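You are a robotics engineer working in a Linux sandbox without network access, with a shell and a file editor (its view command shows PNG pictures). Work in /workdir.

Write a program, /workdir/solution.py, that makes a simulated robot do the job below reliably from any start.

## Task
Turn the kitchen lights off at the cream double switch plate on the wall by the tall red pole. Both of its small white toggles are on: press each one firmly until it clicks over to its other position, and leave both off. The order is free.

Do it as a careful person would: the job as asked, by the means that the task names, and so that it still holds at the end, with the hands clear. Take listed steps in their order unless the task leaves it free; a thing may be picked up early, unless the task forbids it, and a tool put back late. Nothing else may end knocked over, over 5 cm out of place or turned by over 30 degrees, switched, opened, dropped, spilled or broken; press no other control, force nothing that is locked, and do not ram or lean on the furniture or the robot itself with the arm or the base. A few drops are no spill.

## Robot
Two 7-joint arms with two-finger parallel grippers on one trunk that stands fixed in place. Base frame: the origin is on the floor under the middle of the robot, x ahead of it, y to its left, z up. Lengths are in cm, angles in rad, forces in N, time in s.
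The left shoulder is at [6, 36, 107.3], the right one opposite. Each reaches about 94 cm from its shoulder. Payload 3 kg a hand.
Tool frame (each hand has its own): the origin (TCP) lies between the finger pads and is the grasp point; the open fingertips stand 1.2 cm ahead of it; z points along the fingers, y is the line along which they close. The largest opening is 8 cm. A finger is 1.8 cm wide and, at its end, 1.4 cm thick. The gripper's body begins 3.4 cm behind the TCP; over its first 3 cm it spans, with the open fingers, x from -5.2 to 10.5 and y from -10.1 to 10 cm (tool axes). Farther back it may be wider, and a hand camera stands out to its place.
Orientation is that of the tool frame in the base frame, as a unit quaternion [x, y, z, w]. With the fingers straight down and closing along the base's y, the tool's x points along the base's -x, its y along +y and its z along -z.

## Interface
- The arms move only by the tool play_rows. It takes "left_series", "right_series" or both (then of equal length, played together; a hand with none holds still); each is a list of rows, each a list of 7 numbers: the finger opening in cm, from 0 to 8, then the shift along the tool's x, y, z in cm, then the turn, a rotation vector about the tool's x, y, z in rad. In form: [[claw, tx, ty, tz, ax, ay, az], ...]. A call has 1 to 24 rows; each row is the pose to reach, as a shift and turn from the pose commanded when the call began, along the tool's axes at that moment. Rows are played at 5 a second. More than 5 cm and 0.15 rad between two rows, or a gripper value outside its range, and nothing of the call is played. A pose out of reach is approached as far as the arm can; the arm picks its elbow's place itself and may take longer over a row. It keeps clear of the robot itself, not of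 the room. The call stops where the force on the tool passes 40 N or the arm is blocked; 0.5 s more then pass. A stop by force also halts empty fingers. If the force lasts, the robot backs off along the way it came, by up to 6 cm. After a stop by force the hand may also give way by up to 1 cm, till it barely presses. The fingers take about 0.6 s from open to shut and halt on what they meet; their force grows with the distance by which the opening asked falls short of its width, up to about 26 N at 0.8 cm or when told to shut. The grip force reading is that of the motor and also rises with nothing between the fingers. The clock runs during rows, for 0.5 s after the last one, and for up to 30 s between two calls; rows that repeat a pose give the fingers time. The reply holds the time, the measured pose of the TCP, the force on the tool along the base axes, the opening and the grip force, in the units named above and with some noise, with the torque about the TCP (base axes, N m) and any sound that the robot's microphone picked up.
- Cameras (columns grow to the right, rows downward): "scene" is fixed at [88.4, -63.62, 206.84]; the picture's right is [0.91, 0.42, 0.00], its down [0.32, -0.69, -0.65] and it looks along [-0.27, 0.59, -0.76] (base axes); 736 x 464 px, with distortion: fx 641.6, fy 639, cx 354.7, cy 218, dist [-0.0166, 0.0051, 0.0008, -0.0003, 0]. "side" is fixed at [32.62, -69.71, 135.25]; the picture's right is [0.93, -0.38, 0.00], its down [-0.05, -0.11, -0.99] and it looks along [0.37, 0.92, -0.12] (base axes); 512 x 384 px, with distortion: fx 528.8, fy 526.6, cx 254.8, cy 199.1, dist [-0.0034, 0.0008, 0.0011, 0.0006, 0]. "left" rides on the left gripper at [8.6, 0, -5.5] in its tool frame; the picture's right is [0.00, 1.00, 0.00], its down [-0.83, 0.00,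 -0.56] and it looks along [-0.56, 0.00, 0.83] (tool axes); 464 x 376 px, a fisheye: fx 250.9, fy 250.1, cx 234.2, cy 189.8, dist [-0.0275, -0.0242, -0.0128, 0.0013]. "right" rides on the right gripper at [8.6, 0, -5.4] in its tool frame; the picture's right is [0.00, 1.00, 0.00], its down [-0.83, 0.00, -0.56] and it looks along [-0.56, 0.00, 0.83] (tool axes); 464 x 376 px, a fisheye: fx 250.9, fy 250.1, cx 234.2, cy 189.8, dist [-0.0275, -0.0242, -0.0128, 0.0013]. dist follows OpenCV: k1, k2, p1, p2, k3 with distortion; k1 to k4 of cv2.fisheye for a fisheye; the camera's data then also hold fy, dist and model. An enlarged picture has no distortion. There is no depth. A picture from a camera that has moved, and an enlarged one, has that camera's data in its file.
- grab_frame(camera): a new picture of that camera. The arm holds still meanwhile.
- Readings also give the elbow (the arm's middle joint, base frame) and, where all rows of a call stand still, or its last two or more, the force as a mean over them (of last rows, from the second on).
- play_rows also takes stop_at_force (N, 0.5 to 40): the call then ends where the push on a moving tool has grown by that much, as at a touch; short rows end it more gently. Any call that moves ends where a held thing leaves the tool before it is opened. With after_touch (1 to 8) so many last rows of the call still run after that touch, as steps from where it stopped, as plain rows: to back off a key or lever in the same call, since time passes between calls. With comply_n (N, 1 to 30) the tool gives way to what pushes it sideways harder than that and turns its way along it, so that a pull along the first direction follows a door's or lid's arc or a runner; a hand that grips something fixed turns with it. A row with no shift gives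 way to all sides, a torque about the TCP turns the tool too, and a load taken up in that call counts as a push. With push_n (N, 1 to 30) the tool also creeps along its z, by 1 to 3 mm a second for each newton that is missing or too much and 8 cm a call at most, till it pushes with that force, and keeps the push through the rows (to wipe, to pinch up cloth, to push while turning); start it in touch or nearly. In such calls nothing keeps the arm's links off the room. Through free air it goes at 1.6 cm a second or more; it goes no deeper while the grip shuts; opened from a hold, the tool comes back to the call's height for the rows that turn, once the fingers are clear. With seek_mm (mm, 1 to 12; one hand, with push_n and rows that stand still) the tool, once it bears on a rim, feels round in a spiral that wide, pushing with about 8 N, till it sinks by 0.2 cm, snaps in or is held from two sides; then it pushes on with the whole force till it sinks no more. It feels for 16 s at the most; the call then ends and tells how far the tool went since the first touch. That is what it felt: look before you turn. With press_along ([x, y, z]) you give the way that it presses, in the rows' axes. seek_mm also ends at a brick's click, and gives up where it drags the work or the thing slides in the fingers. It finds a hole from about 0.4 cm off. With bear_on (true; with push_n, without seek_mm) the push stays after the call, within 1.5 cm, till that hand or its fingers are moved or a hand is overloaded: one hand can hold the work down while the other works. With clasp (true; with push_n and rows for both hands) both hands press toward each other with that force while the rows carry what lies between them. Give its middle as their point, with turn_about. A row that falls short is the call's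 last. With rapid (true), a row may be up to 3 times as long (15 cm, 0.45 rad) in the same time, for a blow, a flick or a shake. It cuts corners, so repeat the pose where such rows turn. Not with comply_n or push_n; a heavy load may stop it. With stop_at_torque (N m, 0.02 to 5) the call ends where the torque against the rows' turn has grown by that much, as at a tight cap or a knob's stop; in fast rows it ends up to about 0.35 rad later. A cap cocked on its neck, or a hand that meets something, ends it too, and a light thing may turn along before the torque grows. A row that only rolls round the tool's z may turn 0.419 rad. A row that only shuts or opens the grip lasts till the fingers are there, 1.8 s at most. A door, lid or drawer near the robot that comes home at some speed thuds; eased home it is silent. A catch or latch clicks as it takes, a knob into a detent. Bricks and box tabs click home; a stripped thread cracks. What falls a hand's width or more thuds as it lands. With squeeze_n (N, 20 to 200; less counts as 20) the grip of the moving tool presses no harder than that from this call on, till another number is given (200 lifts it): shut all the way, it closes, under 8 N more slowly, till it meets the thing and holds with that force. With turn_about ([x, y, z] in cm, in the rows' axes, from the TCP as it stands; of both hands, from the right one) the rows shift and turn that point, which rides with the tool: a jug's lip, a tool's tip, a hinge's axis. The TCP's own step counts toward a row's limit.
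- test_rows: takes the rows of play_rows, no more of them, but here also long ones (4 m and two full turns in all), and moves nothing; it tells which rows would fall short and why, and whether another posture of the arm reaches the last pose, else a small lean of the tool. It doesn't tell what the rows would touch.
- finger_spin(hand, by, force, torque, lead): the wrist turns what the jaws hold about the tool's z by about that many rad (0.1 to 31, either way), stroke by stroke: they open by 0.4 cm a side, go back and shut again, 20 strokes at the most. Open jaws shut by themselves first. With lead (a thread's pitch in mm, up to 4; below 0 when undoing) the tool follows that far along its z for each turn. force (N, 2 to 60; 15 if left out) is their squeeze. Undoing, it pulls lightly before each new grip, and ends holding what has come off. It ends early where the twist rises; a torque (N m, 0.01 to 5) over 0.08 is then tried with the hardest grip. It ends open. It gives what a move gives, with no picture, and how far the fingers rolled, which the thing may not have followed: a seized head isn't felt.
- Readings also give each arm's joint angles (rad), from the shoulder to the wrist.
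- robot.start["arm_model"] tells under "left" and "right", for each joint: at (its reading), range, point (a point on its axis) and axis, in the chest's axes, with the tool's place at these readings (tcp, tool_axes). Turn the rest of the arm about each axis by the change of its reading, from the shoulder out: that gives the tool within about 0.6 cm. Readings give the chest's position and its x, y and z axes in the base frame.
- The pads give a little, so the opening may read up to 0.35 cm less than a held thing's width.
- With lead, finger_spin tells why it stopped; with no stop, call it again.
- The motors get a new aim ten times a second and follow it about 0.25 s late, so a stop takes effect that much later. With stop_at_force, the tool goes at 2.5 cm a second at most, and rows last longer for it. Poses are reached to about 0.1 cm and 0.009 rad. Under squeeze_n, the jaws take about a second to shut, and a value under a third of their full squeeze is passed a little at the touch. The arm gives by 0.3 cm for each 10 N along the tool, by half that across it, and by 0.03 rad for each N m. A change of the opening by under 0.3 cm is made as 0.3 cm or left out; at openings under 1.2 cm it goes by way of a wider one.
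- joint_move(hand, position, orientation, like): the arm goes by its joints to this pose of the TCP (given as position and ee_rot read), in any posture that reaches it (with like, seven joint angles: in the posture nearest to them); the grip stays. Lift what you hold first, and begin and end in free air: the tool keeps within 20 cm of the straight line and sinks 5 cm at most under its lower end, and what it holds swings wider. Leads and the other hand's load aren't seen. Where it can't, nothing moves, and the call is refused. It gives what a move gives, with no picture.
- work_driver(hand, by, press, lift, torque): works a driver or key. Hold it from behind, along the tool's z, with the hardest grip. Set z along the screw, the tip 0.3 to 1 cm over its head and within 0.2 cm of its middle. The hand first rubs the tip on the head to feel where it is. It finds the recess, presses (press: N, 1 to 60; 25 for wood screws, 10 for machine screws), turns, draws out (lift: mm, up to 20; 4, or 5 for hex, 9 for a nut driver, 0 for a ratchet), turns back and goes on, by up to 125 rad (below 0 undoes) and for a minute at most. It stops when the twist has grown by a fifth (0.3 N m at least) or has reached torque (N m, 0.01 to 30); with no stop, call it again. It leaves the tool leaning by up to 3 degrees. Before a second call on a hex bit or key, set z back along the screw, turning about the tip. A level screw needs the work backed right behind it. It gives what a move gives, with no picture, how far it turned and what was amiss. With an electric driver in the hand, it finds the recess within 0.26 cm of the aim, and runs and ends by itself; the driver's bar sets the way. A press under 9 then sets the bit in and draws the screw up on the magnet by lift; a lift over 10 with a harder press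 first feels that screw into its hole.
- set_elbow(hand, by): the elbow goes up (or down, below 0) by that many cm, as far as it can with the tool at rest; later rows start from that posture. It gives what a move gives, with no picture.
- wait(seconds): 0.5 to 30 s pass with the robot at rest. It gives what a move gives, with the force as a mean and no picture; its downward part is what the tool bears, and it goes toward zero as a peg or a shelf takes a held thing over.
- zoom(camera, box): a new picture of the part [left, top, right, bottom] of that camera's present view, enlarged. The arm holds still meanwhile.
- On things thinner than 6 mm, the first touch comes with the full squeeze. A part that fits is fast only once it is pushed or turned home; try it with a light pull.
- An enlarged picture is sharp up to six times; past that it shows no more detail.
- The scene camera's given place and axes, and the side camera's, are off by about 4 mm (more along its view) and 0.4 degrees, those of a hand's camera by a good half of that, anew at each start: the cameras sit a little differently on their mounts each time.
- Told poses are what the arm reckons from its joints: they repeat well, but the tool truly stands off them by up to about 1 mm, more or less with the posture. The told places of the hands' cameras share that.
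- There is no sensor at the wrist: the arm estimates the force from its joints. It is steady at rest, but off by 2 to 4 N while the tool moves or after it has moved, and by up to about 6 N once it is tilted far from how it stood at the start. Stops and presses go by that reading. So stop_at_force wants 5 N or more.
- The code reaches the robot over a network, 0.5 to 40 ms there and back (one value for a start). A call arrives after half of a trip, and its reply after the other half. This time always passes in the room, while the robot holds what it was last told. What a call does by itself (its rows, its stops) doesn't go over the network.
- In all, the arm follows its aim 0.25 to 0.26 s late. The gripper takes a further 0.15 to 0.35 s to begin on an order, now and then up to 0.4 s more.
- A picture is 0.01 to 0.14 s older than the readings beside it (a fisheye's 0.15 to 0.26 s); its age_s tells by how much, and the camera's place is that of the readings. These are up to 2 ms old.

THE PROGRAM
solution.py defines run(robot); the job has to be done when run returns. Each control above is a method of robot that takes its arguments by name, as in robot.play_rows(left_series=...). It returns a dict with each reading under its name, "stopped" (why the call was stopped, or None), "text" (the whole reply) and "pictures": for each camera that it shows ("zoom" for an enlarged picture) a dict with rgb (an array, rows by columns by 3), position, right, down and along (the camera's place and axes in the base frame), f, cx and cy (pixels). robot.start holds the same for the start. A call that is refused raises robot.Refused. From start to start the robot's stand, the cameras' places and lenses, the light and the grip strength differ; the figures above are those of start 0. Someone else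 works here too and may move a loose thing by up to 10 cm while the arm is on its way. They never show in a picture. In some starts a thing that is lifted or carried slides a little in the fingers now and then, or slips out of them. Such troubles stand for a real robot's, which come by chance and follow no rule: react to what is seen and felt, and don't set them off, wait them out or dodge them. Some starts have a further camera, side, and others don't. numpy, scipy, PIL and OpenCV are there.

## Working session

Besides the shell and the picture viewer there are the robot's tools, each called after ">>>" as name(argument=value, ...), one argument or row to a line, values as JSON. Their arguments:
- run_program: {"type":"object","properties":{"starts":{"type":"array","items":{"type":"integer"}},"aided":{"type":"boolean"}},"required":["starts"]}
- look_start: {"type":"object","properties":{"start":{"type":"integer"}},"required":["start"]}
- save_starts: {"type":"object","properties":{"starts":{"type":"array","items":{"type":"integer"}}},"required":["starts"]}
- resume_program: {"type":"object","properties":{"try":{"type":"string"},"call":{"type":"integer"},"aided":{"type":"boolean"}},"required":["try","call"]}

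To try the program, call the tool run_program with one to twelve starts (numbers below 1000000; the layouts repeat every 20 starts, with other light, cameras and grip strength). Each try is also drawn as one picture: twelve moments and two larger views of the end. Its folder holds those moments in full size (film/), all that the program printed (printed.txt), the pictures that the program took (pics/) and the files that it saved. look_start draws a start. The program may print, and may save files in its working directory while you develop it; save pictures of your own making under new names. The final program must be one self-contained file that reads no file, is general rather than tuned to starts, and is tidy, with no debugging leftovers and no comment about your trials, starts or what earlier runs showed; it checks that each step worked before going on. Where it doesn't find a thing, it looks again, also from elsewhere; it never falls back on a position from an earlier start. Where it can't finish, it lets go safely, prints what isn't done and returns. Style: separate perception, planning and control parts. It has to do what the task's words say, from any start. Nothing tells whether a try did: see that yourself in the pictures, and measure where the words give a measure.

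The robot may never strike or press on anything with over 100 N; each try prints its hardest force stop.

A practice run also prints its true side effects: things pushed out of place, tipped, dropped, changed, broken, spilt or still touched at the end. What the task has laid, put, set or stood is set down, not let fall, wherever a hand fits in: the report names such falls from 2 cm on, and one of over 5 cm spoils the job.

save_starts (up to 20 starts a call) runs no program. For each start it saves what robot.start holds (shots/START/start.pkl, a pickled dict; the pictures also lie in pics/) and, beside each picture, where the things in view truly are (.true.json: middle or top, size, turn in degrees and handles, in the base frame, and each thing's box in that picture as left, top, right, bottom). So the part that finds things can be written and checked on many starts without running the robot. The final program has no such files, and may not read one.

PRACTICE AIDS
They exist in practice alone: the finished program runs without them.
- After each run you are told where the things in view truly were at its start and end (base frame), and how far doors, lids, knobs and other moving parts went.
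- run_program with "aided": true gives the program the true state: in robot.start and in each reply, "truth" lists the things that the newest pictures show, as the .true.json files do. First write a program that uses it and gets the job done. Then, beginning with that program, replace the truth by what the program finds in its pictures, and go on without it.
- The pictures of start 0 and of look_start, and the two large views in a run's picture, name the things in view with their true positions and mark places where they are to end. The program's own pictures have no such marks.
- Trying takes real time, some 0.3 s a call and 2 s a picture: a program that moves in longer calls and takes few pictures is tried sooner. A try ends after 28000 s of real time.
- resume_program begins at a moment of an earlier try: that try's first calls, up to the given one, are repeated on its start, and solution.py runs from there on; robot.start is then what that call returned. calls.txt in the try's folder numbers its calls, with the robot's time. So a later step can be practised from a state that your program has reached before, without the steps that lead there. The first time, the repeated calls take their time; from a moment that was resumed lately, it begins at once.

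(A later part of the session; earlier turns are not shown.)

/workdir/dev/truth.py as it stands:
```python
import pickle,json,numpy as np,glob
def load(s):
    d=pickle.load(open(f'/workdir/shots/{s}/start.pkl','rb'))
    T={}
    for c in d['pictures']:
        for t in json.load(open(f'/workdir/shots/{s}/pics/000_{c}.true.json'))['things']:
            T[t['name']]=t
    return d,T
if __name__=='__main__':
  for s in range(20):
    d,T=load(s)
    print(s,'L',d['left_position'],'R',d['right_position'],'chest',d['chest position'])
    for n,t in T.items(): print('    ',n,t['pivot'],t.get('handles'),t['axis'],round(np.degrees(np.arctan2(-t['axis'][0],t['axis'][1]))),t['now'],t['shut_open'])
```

View /workdir/dev/crop_scene.png

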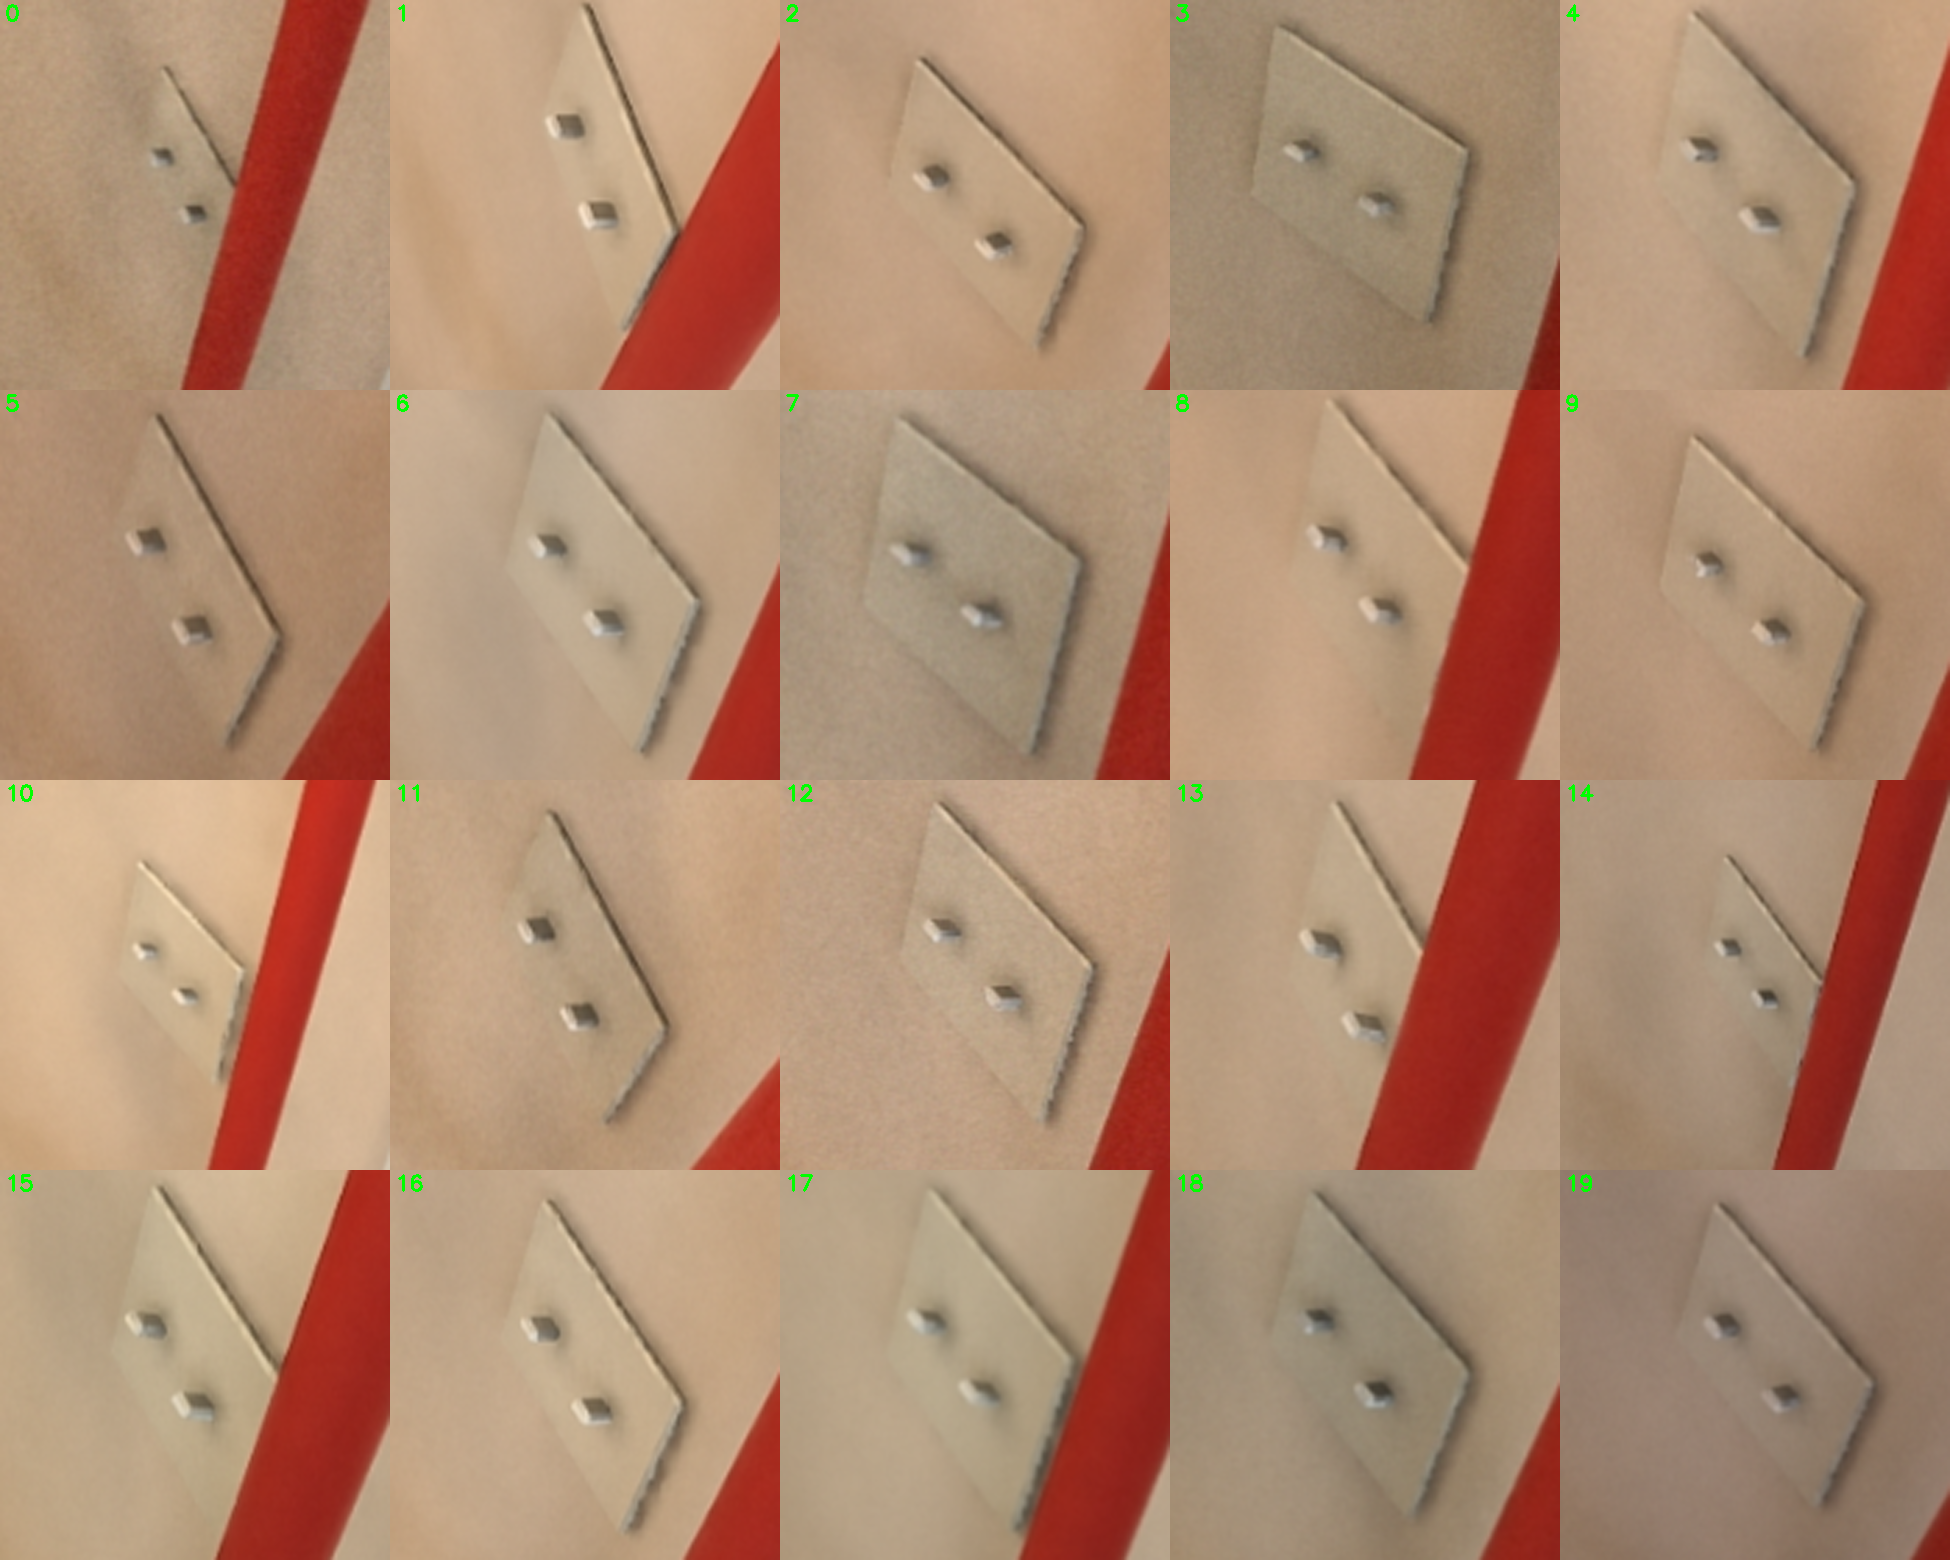

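```bash
cd /workdir; cat > dev/geo.py <<'E'
import sys; sys.path.insert(0,'/workdir/dev')
from truth import *
import cv2
def rays(p,uv):
    uv=np.asarray(uv,float).reshape(-1,1,2)
    K=np.array([[p['f'],0,p['cx']],[0,p.get('fy',p['f']),p['cy']],[0,0,1]])
    if p.get('model')=='fisheye': xy=cv2.fisheye.undistortPoints(uv,K,np.array(p['dist'],float))
    else: xy=cv2.undistortPoints(uv,K,np.array(p.get('dist',np.zeros(5)),float))
    xy=xy.reshape(-1,2); d=xy[:,:1]*p['right']+xy[:,1:]*p['down']+p['along']
    return d/np.linalg.norm(d,axis=1,keepdims=True)
if __name__=='__main__':
  for s in (0,1,2,4,8,15):
    d,T=load(s); A=[];b=[];W=[]
    for c,p in d['pictures'].items():
        rgb=p['rgb'].astype(float); m=((rgb[...,0]>2.5*rgb[...,1])&(rgb[...,0]>60)).astype(np.uint8)
        n,l,st,_=cv2.connectedComponentsWithStats(m); k=1+np.argmax(st[1:,4]); v,u=np.nonzero(l==k)
        r=rays(p,np.c_[u,v]); az=np.arctan2(r[:,1],r[:,0]); a=np.median(az)
        nn=np.array([-np.sin(a),np.cos(a)]); A.append(nn); b.append(nn@p['position'][:2]); W.append((p['position'][:2],np.percentile(az,97)-np.percentile(az,3)))
    x=np.linalg.lstsq(np.array(A),np.array(b),rcond=None)[0]
    dl=x-T['back kitchen light switch']['pivot'][:2]
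    print(s,x.round(1),(np.array(A)@x-b).round(2),'t,out',(dl@[.707,-.707]).round(1),(dl@[-.707,-.707]).round(1),[round(w*np.linalg.norm(x-c),1) for c,w in W])
E
python3 dev/geo.py
cat > dev/kin.py <<'E'
import sys; sys.path.insert(0,'/workdir/dev')
from truth import *
from scipy.spatial.transform import Rotation as Rot
from scipy.optimize import least_squares
def fk(m,q):
    R=np.eye(3);t=np.zeros(3);pts=[]
    for a,p,q0,qq in zip(m['axis'],m['point'],m['at'],q):
        a=np.array(a)/np.linalg.norm(a);p=np.array(p)
        pts.append(R@p+t)
        r=Rot.from_rotvec(a*(qq-q0)).as_matrix(); t=t+R@(p-r@p); R=R@r
    return R@m['tcp']+t+[0,0,107.3],R@np.array(m['tool_axes']).T,np.array(pts)+[0,0,107.3]
def ik(m,P,R,q0,w=.3):
    lo,hi=np.array(m['range']).T
    def f(q):
        p,r,_=fk(m,q); return np.r_[p-P,30*Rot.from_matrix(r@R.T).as_rotvec(),w*(q-q0)]
    q=least_squares(f,np.clip(q0,lo+.06,hi-.06),bounds=(lo+.05,hi-.05)).x
    return q,np.linalg.norm(f(q)[:6])
def tool(yaw,pitch,roll):
    z=np.array([np.cos(yaw)*np.cos(pitch),np.sin(yaw)*np.cos(pitch),-np.sin(pitch)]); y=np.array([-np.sin(yaw),np.cos(yaw),0]); x=np.cross(y,z)
    return np.c_[x,y,z]@Rot.from_rotvec([0,0,roll]).as_matrix()
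if __name__=='__main__':
  np.set_printoptions(precision=2,suppress=True,linewidth=200)
  d,T=load(0); m=d['arm_model']['right']
  p0,R0,_=fk(m,m['at'])
  for P in ([77.4,2.8,110],[87.7,-.4,110],[77.4,9.9,110]):
   for yaw,pitch,roll in ((45,0,0),(45,15,0),(45,25,0),(45,10,90),(45,0,90),(35,10,90),(45,10,-90)):
    R=tool(*np.radians([yaw,pitch,roll])); q=np.array(m['at']); P=np.array(P); pre=P-12*R[:,2]
    rv=Rot.from_matrix(R@R0.T).as_rotvec(); worst=0
    for a in np.linspace(0,1,12): q,e=ik(m,p0+a*(pre-p0),Rot.from_rotvec(a*rv).as_matrix()@R0,q); worst=max(worst,e)
    for a in np.linspace(0,1,4): q,e=ik(m,pre+a*(P-pre),R,q); worst=max(worst,e)
    pts=fk(m,q)[2]
    print(P,yaw,pitch,roll,'x',R[:,0],'err %.2f %.2f'%(e,worst),q,'elbow',pts[3],'wrist',pts[5])
E
python3 dev/kin.py
```

```text
0 [ 85.3 -15.8] [-0.05  0.01 -0.04  0.03] t,out 14.2 8.3 [np.float64(2.7), np.float64(2.6), np.float64(2.4), np.float64(2.8)]
1 [85.2 -9. ] [ 0.07 -0.    0.04 -0.06] t,out 14.3 8.5 [np.float64(2.6), np.float64(2.6), np.float64(2.3), np.float64(2.7)]
2 [ 92.4 -16.1] [ 0.23 -0.05  0.17 -0.21] t,out 14.4 8.5 [np.float64(2.8), np.float64(2.6), np.float64(2.4), np.float64(2.7)]
4 [ 85.1 -15.8] [ 0.02 -0.23  0.15  0.12] t,out 14.0 8.4 [np.float64(2.8), np.float64(2.6), np.float64(2.2), np.float64(2.6)]
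8 [ 85.6 -15.7] [ 0.07  0.02  0.05 -0.09] t,out 14.4 8.0 [np.float64(2.8), np.float64(2.6), np.float64(2.4), np.float64(2.7)]
15 [ 88.8 -12.4] [ 0.02 -0.03  0.03  0.  ] t,out 14.3 8.3 [np.float64(2.8), np.float64(2.6), np.float64(2.3), np.float64(2.6)]
[ 77.4   2.8 110. ] 45 0 0 x [ 0.  0. -1.] err 0.00 0.03 [ 0.61  0.53 -0.18  1.59  2.59  0.65 -2.59] elbow [ 25.73 -23.96 130.38] wrist [ 59.5   -8.58 117.49]
[ 77.4   2.8 110. ] 45 15 0 x [-0.18 -0.18 -0.97] err 0.00 0.02 [ 0.56  0.54 -0.05  1.48  2.17  0.33 -2.24] elbow [ 26.06 -23.98 130.1 ] wrist [ 59.39  -5.47 120.65]
[ 77.4   2.8 110. ] 45 25 0 x [-0.3  -0.3  -0.91] err 0.00 0.01 [ 0.46  0.55  0.13  1.49  1.6   0.17 -1.76] elbow [ 26.66 -24.72 129.94] wrist [ 58.5   -3.87 120.22]
[ 77.4   2.8 110. ] 45 10 90 x [-0.71  0.71 -0.  ] err 0.00 0.01 [ 0.44  0.54  0.07  1.5   2.34  0.38 -0.89] elbow [ 26.78 -25.5  130.21] wrist [ 59.93  -6.88 120.35]
[ 77.4   2.8 110. ] 45 0 90 x [-0.71  0.71 -0.  ] err 0.00 0.01 [ 0.43  0.53  0.04  1.58  2.56  0.61 -1.1 ] elbow [ 26.83 -26.02 130.4 ] wrist [ 59.95  -9.03 117.85]
[ 77.4   2.8 110. ] 35 10 90 x [-0.57  0.82 -0.  ] err 0.00 0.01 [ 0.5   0.55  0.01  1.43  2.76  0.26 -1.23] elbow [ 26.7  -24.54 129.82] wrist [ 60.17  -5.63 121.75]
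[ 77.4   2.8 110. ] 45 10 -90 x [ 0.71 -0.71 -0.  ] err 0.00 0.10 [-0.38  1.18  1.24  1.28 -2.71  0.    0.04] elbow [ 36.96 -39.97 116.93] wrist [ 69.24 -17.79 113.98]
[ 87.7  -0.4 110. ] 45 0 0 x [ 0.  0. -1.] err 0.00 0.02 [ 0.41  0.83 -0.04  1.12  2.3   0.55 -2.35] elbow [ 32.58 -24.81 122.64] wrist [ 68.61 -10.59 116.15]
[ 87.7  -0.4 110. ] 45 15 0 x [-0.18 -0.18 -0.97] err 0.00 0.01 [ 0.34  0.84  0.15  1.07  1.63  0.3  -1.84] elbow [ 32.93 -25.21 122.3 ] wrist [ 67.99  -8.12 117.62]
[ 87.7  -0.4 110. ] 45 25 0 x [-0.3  -0.3  -0.91] err 0.00 0.01 [ 0.27  0.84  0.26  1.11  0.99  0.26 -1.3 ] elbow [ 33.24 -26.24 122.45] wrist [ 67.73  -8.37 116.64]
[ 87.7  -0.4 110. ] 45 10 90 x [-0.71  0.71 -0.  ] err 0.00 0.00 [ 0.36  0.84  0.09  1.07  1.9   0.36 -0.49] elbow [ 32.85 -25.1  122.37] wrist [ 68.28  -8.81 117.64]
[ 87.7  -0.4 110. ] 45 0 90 x [-0.71  0.71 -0.  ] err 0.00 0.00 [ 0.34  0.83  0.07  1.11  2.26  0.52 -0.81] elbow [ 32.99 -25.74 122.56] wrist [ 68.77 -10.75 116.37]
[ 87.7  -0.4 110. ] 35 10 90 x [-0.57  0.82 -0.  ] err 0.01 0.01 [ 0.44  0.87  0.03  0.98  2.15  0.17 -0.64] elbow [ 32.6  -23.24 121.33] wrist [ 67.7   -5.8  118.78]
[ 87.7  -0.4 110. ] 45 10 -90 x [ 0.71 -0.71 -0.  ] err 2.66 2.66 [ 0.15  1.17  0.16  0.65 -1.58 -0.48 -0.25] elbow [ 37.7  -29.77 112.13] wrist [ 75.99 -21.13 110.67]
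[ 77.4   9.9 110. ] 45 0 0 x [ 0.  0. -1.] err 0.00 0.04 [ 0.69  0.66 -0.18  1.39  2.67  0.54 -2.62] elbow [ 26.74 -20.71 127.38] wrist [ 59.68  -1.66 117.64]
[ 77.4   9.9 110. ] 45 15 0 x [-0.18 -0.18 -0.97] err 0.00 0.03 [ 0.58  0.69  0.06  1.25  2.14  0.17 -2.22] elbow [ 27.87 -21.14 126.47] wrist [ 59.27   1.69 120.49]
[ 77.4   9.9 110. ] 45 25 0 x [-0.3  -0.3  -0.91] err 0.01 0.02 [ 0.45  0.69  0.29  1.34  1.24  0.03 -1.45] elbow [ 28.67 -22.54 126.58] wrist [ 57.64   2.5  117.81]
[ 77.4   9.9 110. ] 45 10 90 x [-0.71  0.71 -0.  ] err 0.00 0.01 [ 0.52  0.68  0.1   1.26  2.38  0.25 -0.92] elbow [ 28.32 -22.15 126.72] wrist [ 60.08   0.1  120.5 ]
[ 77.4   9.9 110. ] 45 0 90 x [-0.71  0.71 -0.  ] err 0.00 0.01 [ 0.5   0.65  0.08  1.37  2.65  0.49 -1.18] elbow [ 28.31 -23.08 127.36] wrist [ 60.38  -2.36 118.13]
[ 77.4   9.9 110. ] 35 10 90 x [-0.57  0.82 -0.  ] err 0.00 0.06 [ 1.14  0.84 -0.77  1.27  2.67  0.28 -0.58] elbow [ 22.72 -13.36 123.87] wrist [ 57.16   4.72 118.34]
[ 77.4   9.9 110. ] 45 10 -90 x [ 0.71 -0.71 -0.  ] err 0.01 0.03 [-0.16  1.17  1.13  1.1  -2.62  0.01  0.05] elbow [ 37.28 -33.39 116.34] wrist [ 69.24 -10.68 114.02]
```

```bash
cd /workdir; cat > solution.py <<'E'
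import numpy as np, pickle
from scipy.spatial.transform import Rotation as Rot
np.set_printoptions(precision=2,suppress=True,linewidth=200)
def tool(yaw,pitch,roll):
    z=np.array([np.cos(yaw)*np.cos(pitch),np.sin(yaw)*np.cos(pitch),-np.sin(pitch)]); y=np.array([-np.sin(yaw),np.cos(yaw),0]); x=np.cross(y,z)
    return np.c_[x,y,z]@Rot.from_rotvec([0,0,roll]).as_matrix()
class Arm:
    def __init__(s,robot,h): s.r=robot;s.h=h;s.st=robot.start
    def pose(s): return np.array(s.st[s.h+'_position']),Rot.from_quat(s.st[s.h+'_ee_rot']).as_matrix()
    def rows(s,P,R,step=2.5,w=0):
        p,r=s.pose(); d=r.T@(P-p); rv=Rot.from_matrix(r.T@R).as_rotvec()
        n=min(24,max(1,int(np.ceil(max(np.linalg.norm(d)/step,np.linalg.norm(rv)/.09)))))
        return [[w,*map(float,d*k/n),*map(float,rv*k/n)] for k in range(1,n+1)]
    def go(s,P,R,step=2.5,test=False,**k):
        rows=s.rows(P,R,step)
        if test: print(s.r.test_rows(**{s.h+'_series':rows}))
        s.st=s.r.play_rows(**{s.h+'_series':rows},**k)
        print('go',P,'->',s.pose()[0],s.st['stopped'],s.st[s.h+'_contact_force'],s.st[s.h+'_joint angles'],s.st[s.h+'_elbow'],list(s.st.get('pictures',{})))
        return s.st
def box(p,X,half):
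    d=X-p['position']; x,y,z=d@p['right'],d@p['down'],d@p['along']; r=np.hypot(x,y); th=np.arctan2(r,z)
    u=p['cx']+p['f']*th*x/r; v=p['cy']+p['f']*th*y/r
    return [int(u-half),int(v-half),int(u+half),int(v+half)]
def run(robot):
    T={t['name']:t for t in robot.start['truth']}
    a=np.array(T['front kitchen light switch']['pivot']);b=np.array(T['back kitchen light switch']['pivot'])
    c=(a+b)/2; t=(b-a)/np.linalg.norm(b-a); n=np.array([-t[1],t[0],0]); up=np.array([0,0,1.]); yaw=np.arctan2(n[1],n[0])
    A=Arm(robot,'right'); R=tool(yaw,0,np.pi/2); S=[]
    def look(half):
        p=robot.grab_frame(camera='right'); f=p['pictures']['right']
        z=robot.zoom(camera='right',box=box(f,c,half)); S.append((f,z['pictures']['zoom'],p['text'],z['text']))
    r=A.go(c-20*n+3*up,R,test=True); print(r['text'])
    look(70)
    A.go(c-10*n+4*t*0+0*up,R); look(80)
    A.go(c-10*n+5*up,R); look(80)
    A.go(c-5*n+4*up,R); look(100)
    print(S[-1][2],S[-1][3]); print({k:v for k,v in S[-1][1].items() if k!='rgb'})
    pickle.dump(S,open('looks.pkl','wb'))
    A.go(a-3*n+3*up,R)
    r=A.go(a+3*up,R,step=.2,stop_at_force=6); print(r['text'])
    p=A.pose()[0]; print('touch',(p-a)@n)
    A.go(p-.5*n,R)
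    robot.grab_frame(camera='side')
    p=A.pose()[0]
    for k in range(14):
        r=A.go(p-.15*(k+1)*up,R); print('  z',(A.pose()[0]-a)@np.c_[t,n,up],[l for l in r['text'].split('\n') if not l.startswith(('left','right','chest'))], [(x['name'],x['now']) for x in r.get('truth',[])])
        if r['right_contact_force'][2]>20: break
    look(100)
    A.go(c-10*n+0*up,R); look(80)
    pickle.dump(S,open('looks.pkl','wb'))
E
```

```text
(no output)
```

>>> run_program(
  starts=[0],
  aided=true,
)

```text
start 0: the program crashed; ended at 25 s after 33 calls; force stops 0; side effects: kitchen switch front is still touched; picture: runs/002_start0/film.png
truly, at the start (base frame, cm): front kitchen light switch middle [77.3, 2.7, 109.4], turned to 25.0 degrees (shut -25.0, open 25.0); back kitchen light switch middle [80.5, -0.5, 109.4], turned to 25.0 degrees (shut -25.0, open 25.0); laser switch middle [75.5, -25.8, 97.2], turned to -25.0 degrees (shut -25.0, open 25.0)
truly, at the end (base frame, cm): front kitchen light switch middle [77.3, 2.7, 108.6], turned to -25.0 degrees (shut -25.0, open 25.0); back kitchen light switch middle [80.5, -0.5, 109.4], turned to 25.0 degrees (shut -25.0, open 25.0); laser bracket middle [84.1, -17.2, 90.1], slid to -0.0 (shut -20.0, open 79.0); laser switch middle [75.5, -25.8, 97.2], turned to -25.0 degrees (shut -25.0, open 25.0); bracket clamp knob middle [87.3, -20.8, 90.5], turned to -0.0 degrees (shut 0.0, open 120.0); line laser middle [75.0, -26.2, 91.8], turned to 0.0 degrees (shut -80.0, open 60.0)
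truly, parts that move: front kitchen light switch turns from -25 (shut) to 25 (open) degrees: 25 at the start, -25 to 25 on the way, -25 at the end; back kitchen light switch turns from -25 (shut) to 25 (open) degrees: 25 at the start, 25 to 25 on the way, 25 at the end; laser switch turns from -25 (shut) to 25 (open) degrees: -25 at the start, -25 to -25 on the way, -25 at the end; line laser turns from -80 (shut) to 60 (open) degrees: 0 at the start, 0 to 0 on the way, 0 at the end; laser bracket slides from -200 (shut) to 790 (open) mm: -0 at the start, -0 to -0 on the way, -0 at the end; bracket clamp knob turns from 0 (shut) to 120 (open) degrees: -0 at the start, -0 to -0 on the way, -0 at the end
6.2, 1.3] [0.506, 0.494, -0.056, 1.625, 2.564, 0.644, -1.058] [25.72, -25.62, 131.2] []
  z [ 0.06 -1.7   1.64] ['time: 21.3'] [('front kitchen light switch', 0.1), ('back kitchen light switch', 25.0), ('laser bracket', -0.0), ('laser switch', -25.0), ('bracket clamp knob', -0.0), ('line laser', 0.0)]
go [ 76.69   2.12 110.35] -> [ 76.7    2.02 110.38] None [0.0, -7.9, 2.0] [0.506, 0.496, -0.058, 1.63, 2.571, 0.649, -1.066] [25.72, -25.62, 131.2] []
  z [ 0.06 -1.75  1.38] ['time: 22.1', 'heard: click'] [('front kitchen light switch', -25.0), ('back kitchen light switch', 25.0), ('laser bracket', -0.0), ('laser switch', -25.0), ('bracket clamp knob', -0.0), ('line laser', 0.0)]
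go [ 76.69   2.12 110.2 ] -> [ 76.7    2.04 110.37] None [-1.3, -10.1, 3.0] [0.51, 0.496, -0.059, 1.627, 2.571, 0.639, -1.072] [25.72, -25.62, 131.2] []
  z [ 0.04 -1.74  1.37] ['time: 22.8'] [('front kitchen light switch', -25.0), ('back kitchen light switch', 25.0), ('laser bracket', -0.0), ('laser switch', -25.0), ('bracket clamp knob', -0.0), ('line laser', 0.0)]
go [ 76.69   2.12 110.05] -> [ 76.7    2.07 110.31] None [-2.6, -11.0, 7.3] [0.51, 0.497, -0.059, 1.628, 2.588, 0.644, -1.082] [25.69, -25.51, 131.1] []
  z [ 0.02 -1.72  1.31] ['time: 23.7'] [('front kitchen light switch', -25.0), ('back kitchen light switch', 25.0), ('laser bracket', -0.0), ('laser switch', -25.0), ('bracket clamp knob', -0.0), ('line laser', 0.0)]
go [ 76.69   2.12 109.9 ] -> [ 76.72   2.09 110.26] None [-2.3, -12.2, 13.3] [0.508, 0.499, -0.058, 1.627, 2.583, 0.646, -1.077] [25.8, -25.51, 131.09] []
  z [ 0.02 -1.69  1.26] ['time: 24.4'] [('front kitchen light switch', -25.0), ('back kitchen light switch', 25.0), ('laser bracket', -0.0), ('laser switch', -25.0), ('bracket clamp knob', -0.0), ('line laser', 0.0)]
Traceback (most recent call last):
  File "solution.py", line 48, in run
    look(100)
    ~~~~^^^^^
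  File "solution.py", line 31, in look
    z=robot.zoom(camera='right',box=box(f,c,half)); S.append((f,z['pictures']['zoom'],p['text'],z['text']))
Refused: 386 is not a number from 0 to 376
```

```bash
cd /workdir; cut -c1-330 runs/002_start0/printed.txt | sed "s/, ('back kitchen.*//" ; ls runs/002_start0 runs/002_start0/pics; cat runs/002_start0/calls.txt | cut -c1-150 | head -20
```

```text
{'stopped': None, 'text': 'every row is in reach', 'every row is in reach': '', 'truth': [{'name': 'front kitchen light switch', 'centre': [77.3, 2.7, 109.4], 'handles': [[76.9, 2.4, 109.6]], 'moves': 'turns', 'axis': [-0.71, 0.71, 0.0], 'pivot': [77.9, 3.3, 109.0], 'now': 25.0, 'shut_open': [-25.0, 25.0]}, {'name': 'back kitche
go [ 65.36 -12.44 112.  ] -> [ 65.41 -12.43 112.07] None [-2.0, -3.3, -4.3] [0.412, 0.024, -0.134, 2.262, 2.44, 0.855, -1.061] [14.71, -33.42, 138.69] []
time: 4.6
left_position: [45.55, 16.53, 127.74]
left_ee_rot: [0.001, 1.0, 0.002, 0.001]
left_contact_force: [-0.5, 3.2, 1.6]
left_torque: [-0.12, 0.12, 0.05]
left_width: 8.0
left_finger_force: 0.0
left_joint angles: [0.258, -0.354, 0.159, 1.909, 0.051, 1.581, 0.407]
left_elbow: [2.5, 35.59, 139.79]
right_position: [65.41, -12.43, 112.07]
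right_ee_rot: [0.27, 0.653, 0.654, 0.271]
right_contact_force: [-2.0, -3.3, -4.3]
right_torque: [0.38, -0.26, 0.13]
right_width: 0.0
right_finger_force: 20.5
right_joint angles: [0.412, 0.024, -0.134, 2.262, 2.44, 0.855, -1.061]
right_elbow: [14.71, -33.42, 138.69]
right joints allow a turn about the tool's z of: [3.142, -2.443]
chest position: [0.0, -0.01, 107.29]
chest axes: [[1.0, 0.0, 0.0001], [0.0, 1.0, 0.0], [-0.0001, 0.0, 1.0]]
go [ 72.43  -5.37 109.  ] -> [ 72.44  -5.34 108.92] None [-0.6, -5.0, -5.2] [0.45, 0.316, -0.093, 1.948, 2.532, 0.805, -1.091] [22.2, -29.0, 134.81] []
go [ 72.43  -5.37 114.  ] -> [ 72.44  -5.42 114.06] None [-0.2, -3.7, -8.3] [0.456, 0.244, -0.086, 1.913, 2.471, 0.705, -1.009] [20.3, -29.81, 136.01] []
go [ 75.96  -1.84 113.  ] -> [ 75.94  -1.81 112.94] None [-0.8, -3.4, -3.8] [0.476, 0.393, -0.073, 1.728, 2.512, 0.663, -1.014] [23.81, -27.51, 133.31] []
taken 1.68 times; it has an f, cx and cy of its own
{'position': array([ 65.99,   0.42, 113.01]), 'right': array([ 0., -0.,  1.]), 'down': array([ 0.18, -0.98, -0.  ]), 'along': array([ 0.98,  0.18, -0.  ]), 'f': 422.7, 'cx': 410.0, 'cy': 172.7, 'age_s': 0.188}
go [ 75.78   1.18 112.  ] -> [ 75.78   1.13 111.97] None [0.6, -3.7, -3.8] [0.504, 0.44, -0.059, 1.677, 2.559, 0.642, -1.052] [24.49, -26.29, 132.38] []
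go [ 77.9   3.3 112. ] -> [ 77.02   2.42 112.05] stopped in row 12 (right hand): the force on the tool changed by as much as was asked; the commanded pose now lies on the row's line, as far along as the tool got [0.1, -4.3, -4.6] [0.513, 0.49, -0.058, 1.593, 2.548, 0.607, -1.04] [25.49, -25.49, 131.3] []
time: 12.9
left_position: [45.56, 16.52, 127.74]
left_ee_rot: [0.001, 1.0, 0.002, 0.001]
left_contact_force: [0.5, -1.1, -0.2]
left_torque: [0.04, 0.04, 0.0]
left_width: 8.0
left_finger_force: 0.0
left_joint angles: [0.258, -0.354, 0.159, 1.909, 0.052, 1.581, 0.407]
left_elbow: [2.5, 35.59, 139.79]
right_position: [77.02, 2.42, 112.05]
right_ee_rot: [0.269, 0.654, 0.653, 0.271]
right_contact_force: [0.1, -4.3, -4.6]
right_torque: [0.45, -0.27, 0.3]
right_width: 0.0
right_finger_force: 21.0
right_joint angles: [0.513, 0.49, -0.058, 1.593, 2.548, 0.607, -1.04]
right_elbow: [25.49, -25.49, 131.3]
right joints allow a turn about the tool's z of: [4.538, -3.316]
chest position: [0.01, -0.01, 107.29]
chest axes: [[1.0, 0.0, 0.0], [0.0, 1.0, 0.0], [0.0, 0.0, 1.0]]
stopped in row 12 (right hand): the force on the tool changed by as much as was asked; the commanded pose now lies on the row's line, as far along as the tool got
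touch -1.2445079348883303
go [ 76.67   2.07 112.05] -> [ 76.69   2.12 112.  ] None [0.9, -2.5, -3.8] [0.511, 0.476, -0.058, 1.616, 2.552, 0.614, -1.047] [25.31, -25.7, 131.61] []
go [ 76.69   2.12 111.85] -> [ 76.69   2.1  111.88] None [-0.1, -2.7, -6.1] [0.511, 0.478, -0.058, 1.614, 2.559, 0.609, -1.045] [25.31, -25.7, 131.61] []
  z [-0.01 -1.7   2.88] ['time: 14.6'] [('front kitchen light switch', 25.0)
go [ 76.69   2.12 111.7 ] -> [ 76.68   2.09 111.67] None [0.2, -3.3, -2.9] [0.508, 0.482, -0.056, 1.62, 2.552, 0.625, -1.045] [25.4, -25.71, 131.51] []
  z [-0.01 -1.72  2.67] ['time: 15.3'] [('front kitchen light switch', 25.0)
go [ 76.69   2.12 111.55] -> [ 76.68   2.07 111.54] None [0.4, -3.4, -3.0] [0.508, 0.482, -0.056, 1.621, 2.555, 0.63, -1.049] [25.4, -25.71, 131.51] []
  z [ 0.01 -1.73  2.54] ['time: 16.1'] [('front kitchen light switch', 25.0)
go [ 76.69   2.12 111.4 ] -> [ 76.73   2.22 111.48] None [0.7, -2.7, -4.0] [0.513, 0.485, -0.058, 1.611, 2.562, 0.609, -1.056] [25.41, -25.6, 131.39] []
  z [-0.06 -1.59  2.48] ['time: 16.8'] [('front kitchen light switch', 25.0)
go [ 76.69   2.12 111.25] -> [ 76.66   2.14 111.36] None [0.5, -0.8, -1.5] [0.508, 0.485, -0.056, 1.625, 2.56, 0.637, -1.054] [25.49, -25.7, 131.41] []
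  z [-0.06 -1.7   2.36] ['time: 17.6'] [('front kitchen light switch', 23.8)
go [ 76.69   2.12 111.1 ] -> [ 76.6    2.12 111.2 ] None [-0.4, -2.9, 1.2] [0.511, 0.483, -0.058, 1.623, 2.567, 0.623, -1.063] [25.4, -25.7, 131.41] []
  z [-0.08 -1.75  2.2 ] ['time: 18.3'] [('front kitchen light switch', 19.5)
go [ 76.69   2.12 110.95] -> [ 76.68   2.05 110.83] None [-4.3, -3.8, 0.3] [0.508, 0.489, -0.058, 1.627, 2.569, 0.634, -1.059] [25.61, -25.71, 131.29] []
  z [ 0.02 -1.75  1.83] ['time: 19.1'] [('front kitchen light switch', 5.3)
go [ 76.69   2.12 110.8 ] -> [ 76.76   2.08 110.75] None [-4.0, -3.8, 0.0] [0.51, 0.494, -0.058, 1.621, 2.567, 0.63, -1.063] [25.59, -25.6, 131.2] []
  z [ 0.06 -1.67  1.75] ['time: 19.8'] [('front kitchen light switch', 3.5)
go [ 76.69   2.12 110.65] -> [ 76.74   2.06 110.66] None [-1.2, -5.0, 0.7] [0.51, 0.494, -0.059, 1.623, 2.571, 0.632, -1.068] [25.59, -25.6, 131.2] []
  z [ 0.06 -1.7   1.66] ['time: 20.6'] [('front kitchen light switch', 0.7)
go [ 76.69   2.12 110.5 ] -> [ 76.74   2.06 110.64] None [1.0, -6.2, 1.3] [0.506, 0.494, -0.056, 1.625, 2.564, 0.644, -1.058] [25.72, -25.62, 131.2] []
  z [ 0.06 -1.7   1.64] ['time: 21.3'] [('front kitchen light switch', 0.1)
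go [ 76.69   2.12 110.35] -> [ 76.7    2.02 110.38] None [0.0, -7.9, 2.0] [0.506, 0.496, -0.058, 1.63, 2.571, 0.649, -1.066] [25.72, -25.62, 131.2] []
  z [ 0.06 -1.75  1.38] ['time: 22.1', 'heard: click'] [('front kitchen light switch', -25.0)
go [ 76.69   2.12 110.2 ] -> [ 76.7    2.04 110.37] None [-1.3, -10.1, 3.0] [0.51, 0.496, -0.059, 1.627, 2.571, 0.639, -1.072] [25.72, -25.62, 131.2] []
  z [ 0.04 -1.74  1.37] ['time: 22.8'] [('front kitchen light switch', -25.0)
go [ 76.69   2.12 110.05] -> [ 76.7    2.07 110.31] None [-2.6, -11.0, 7.3] [0.51, 0.497, -0.059, 1.628, 2.588, 0.644, -1.082] [25.69, -25.51, 131.1] []
  z [ 0.02 -1.72  1.31] ['time: 23.7'] [('front kitchen light switch', -25.0)
go [ 76.69   2.12 109.9 ] -> [ 76.72   2.09 110.26] None [-2.3, -12.2, 13.3] [0.508, 0.499, -0.058, 1.627, 2.583, 0.646, -1.077] [25.8, -25.51, 131.09] []
  z [ 0.02 -1.69  1.26] ['time: 24.4'] [('front kitchen light switch', -25.0)
Traceback (most recent call last):
  File "solution.py", line 48, in run
    look(100)
    ~~~~^^^^^
  File "solution.py", line 31, in look
    z=robot.zoom(camera='right',box=box(f,c,half)); S.append((f,z['pictures']['zoom'],p['text'],z['text']))
Refused: 386 is not a number from 0 to 376
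runs/002_start0:
calls.txt
film
film.png
looks.pkl
pics
printed.txt
solution.py

runs/002_start0/pics:
000_left.json
000_left.png
000_right.json
000_right.png
000_scene.json
000_scene.png
000_side.json
000_side.png
003_right.json
003_right.png
004_zoom.json
004_zoom.png
007_right.json
007_right.png
008_zoom.json
008_zoom.png
010_right.json
010_right.png
011_zoom.json
011_zoom.png
013_right.json
013_right.png
014_zoom.json
014_zoom.png
019_side.json
019_side.png
036_right.json
036_right.png
1 0.1 s test_rows
2 4.6 s play_rows
3 4.6 s grab_frame
4 4.7 s zoom
5 6.2 s play_rows
6 6.3 s grab_frame
7 6.3 s zoom
8 7.5 s play_rows
9 7.5 s grab_frame
10 7.6 s zoom
11 8.9 s play_rows
12 8.9 s grab_frame
13 9.0 s zoom
14 9.9 s play_rows
15 12.9 s play_rows
16 13.6 s play_rows
17 13.7 s grab_frame
18 14.6 s play_rows
19 15.3 s play_rows
20 16.1 s play_rows
```

View /workdir/runs/002_start0/film.png

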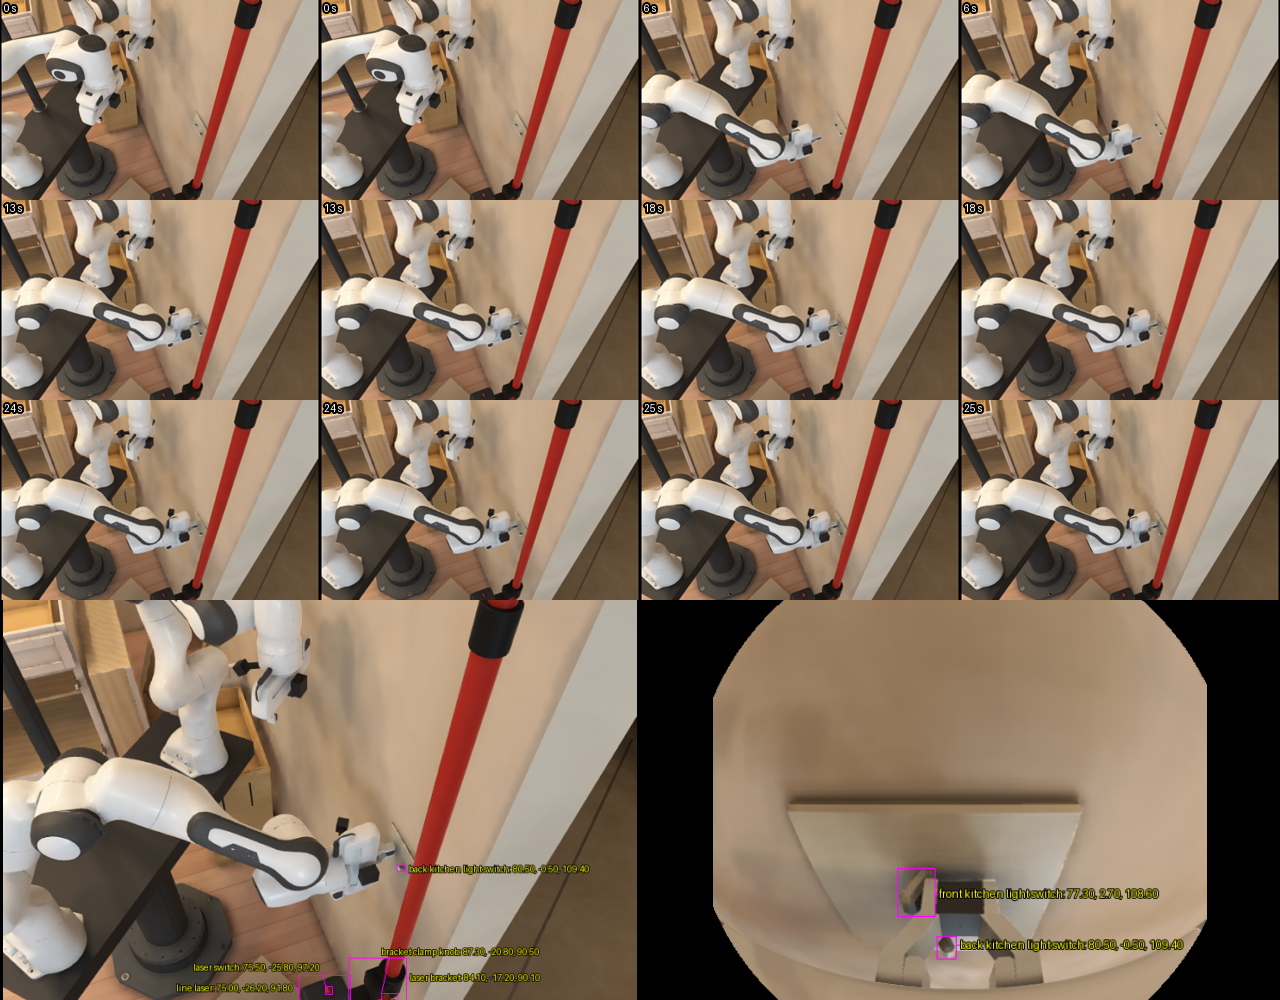

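```bash
cd /workdir; python3 -c "
import cv2,numpy as np
P='runs/002_start0/pics/'
rows=[]
for a in (('003_right','007_right','010_right','013_right'),('004_zoom','008_zoom','011_zoom','014_zoom')):
    ims=[cv2.imread(P+n+'.png') for n in a]; print([i.shape for i in ims])
    rows.append(np.hstack([cv2.resize(i,(480,int(480*i.shape[0]/i.shape[1]))) for i in ims]))
cv2.imwrite('dev/v.png',np.vstack(rows))
"; cat runs/002_start0/pics/0{03_right,04_zoom,07_right,08_zoom}.json
```

```text
[(376, 464, 3), (376, 464, 3), (376, 464, 3), (376, 464, 3)]
[(464, 464, 3), (464, 464, 3), (464, 464, 3), (464, 464, 3)]
{"position": [55.48, -10.27, 112.08], "right": [-0.001, 0.001, 1.0], "down": [0.1885, -0.9821, 0.0012], "along": [0.9821, 0.1885, 0.0008], "f": 250.9, "cx": 234.2, "cy": 189.8, "fy": 250.1, "dist": [-0.0275, -0.0242, -0.0128, 0.0013], "model": "fisheye", "age_s": 0.17}{"position": [55.49, -10.28, 112.06], "right": [-0.0009, 0.0013, 1.0], "down": [0.1884, -0.9821, 0.0014], "along": [0.9821, 0.1884, 0.0007], "f": 677.6, "cx": 332.7, "cy": 460.5, "age_s": 0.177}{"position": [62.5, -3.16, 108.97], "right": [0.0002, 0.0029, 1.0], "down": [0.1896, -0.9819, 0.0028], "along": [0.9818, 0.1896, -0.0008], "f": 250.9, "cx": 234.2, "cy": 189.8, "fy": 250.1, "dist": [-0.0275, -0.0242, -0.0128, 0.0013], "model": "fisheye", "age_s": 0.166}{"position": [62.5, -3.16, 108.96], "right": [0.0004, 0.0031, 1.0], "down": [0.1895, -0.9819, 0.0029], "along": [0.9819, 0.1895, -0.001], "f": 653.3, "cx": 232.3, "cy": 302.2, "age_s": 0.183}
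```

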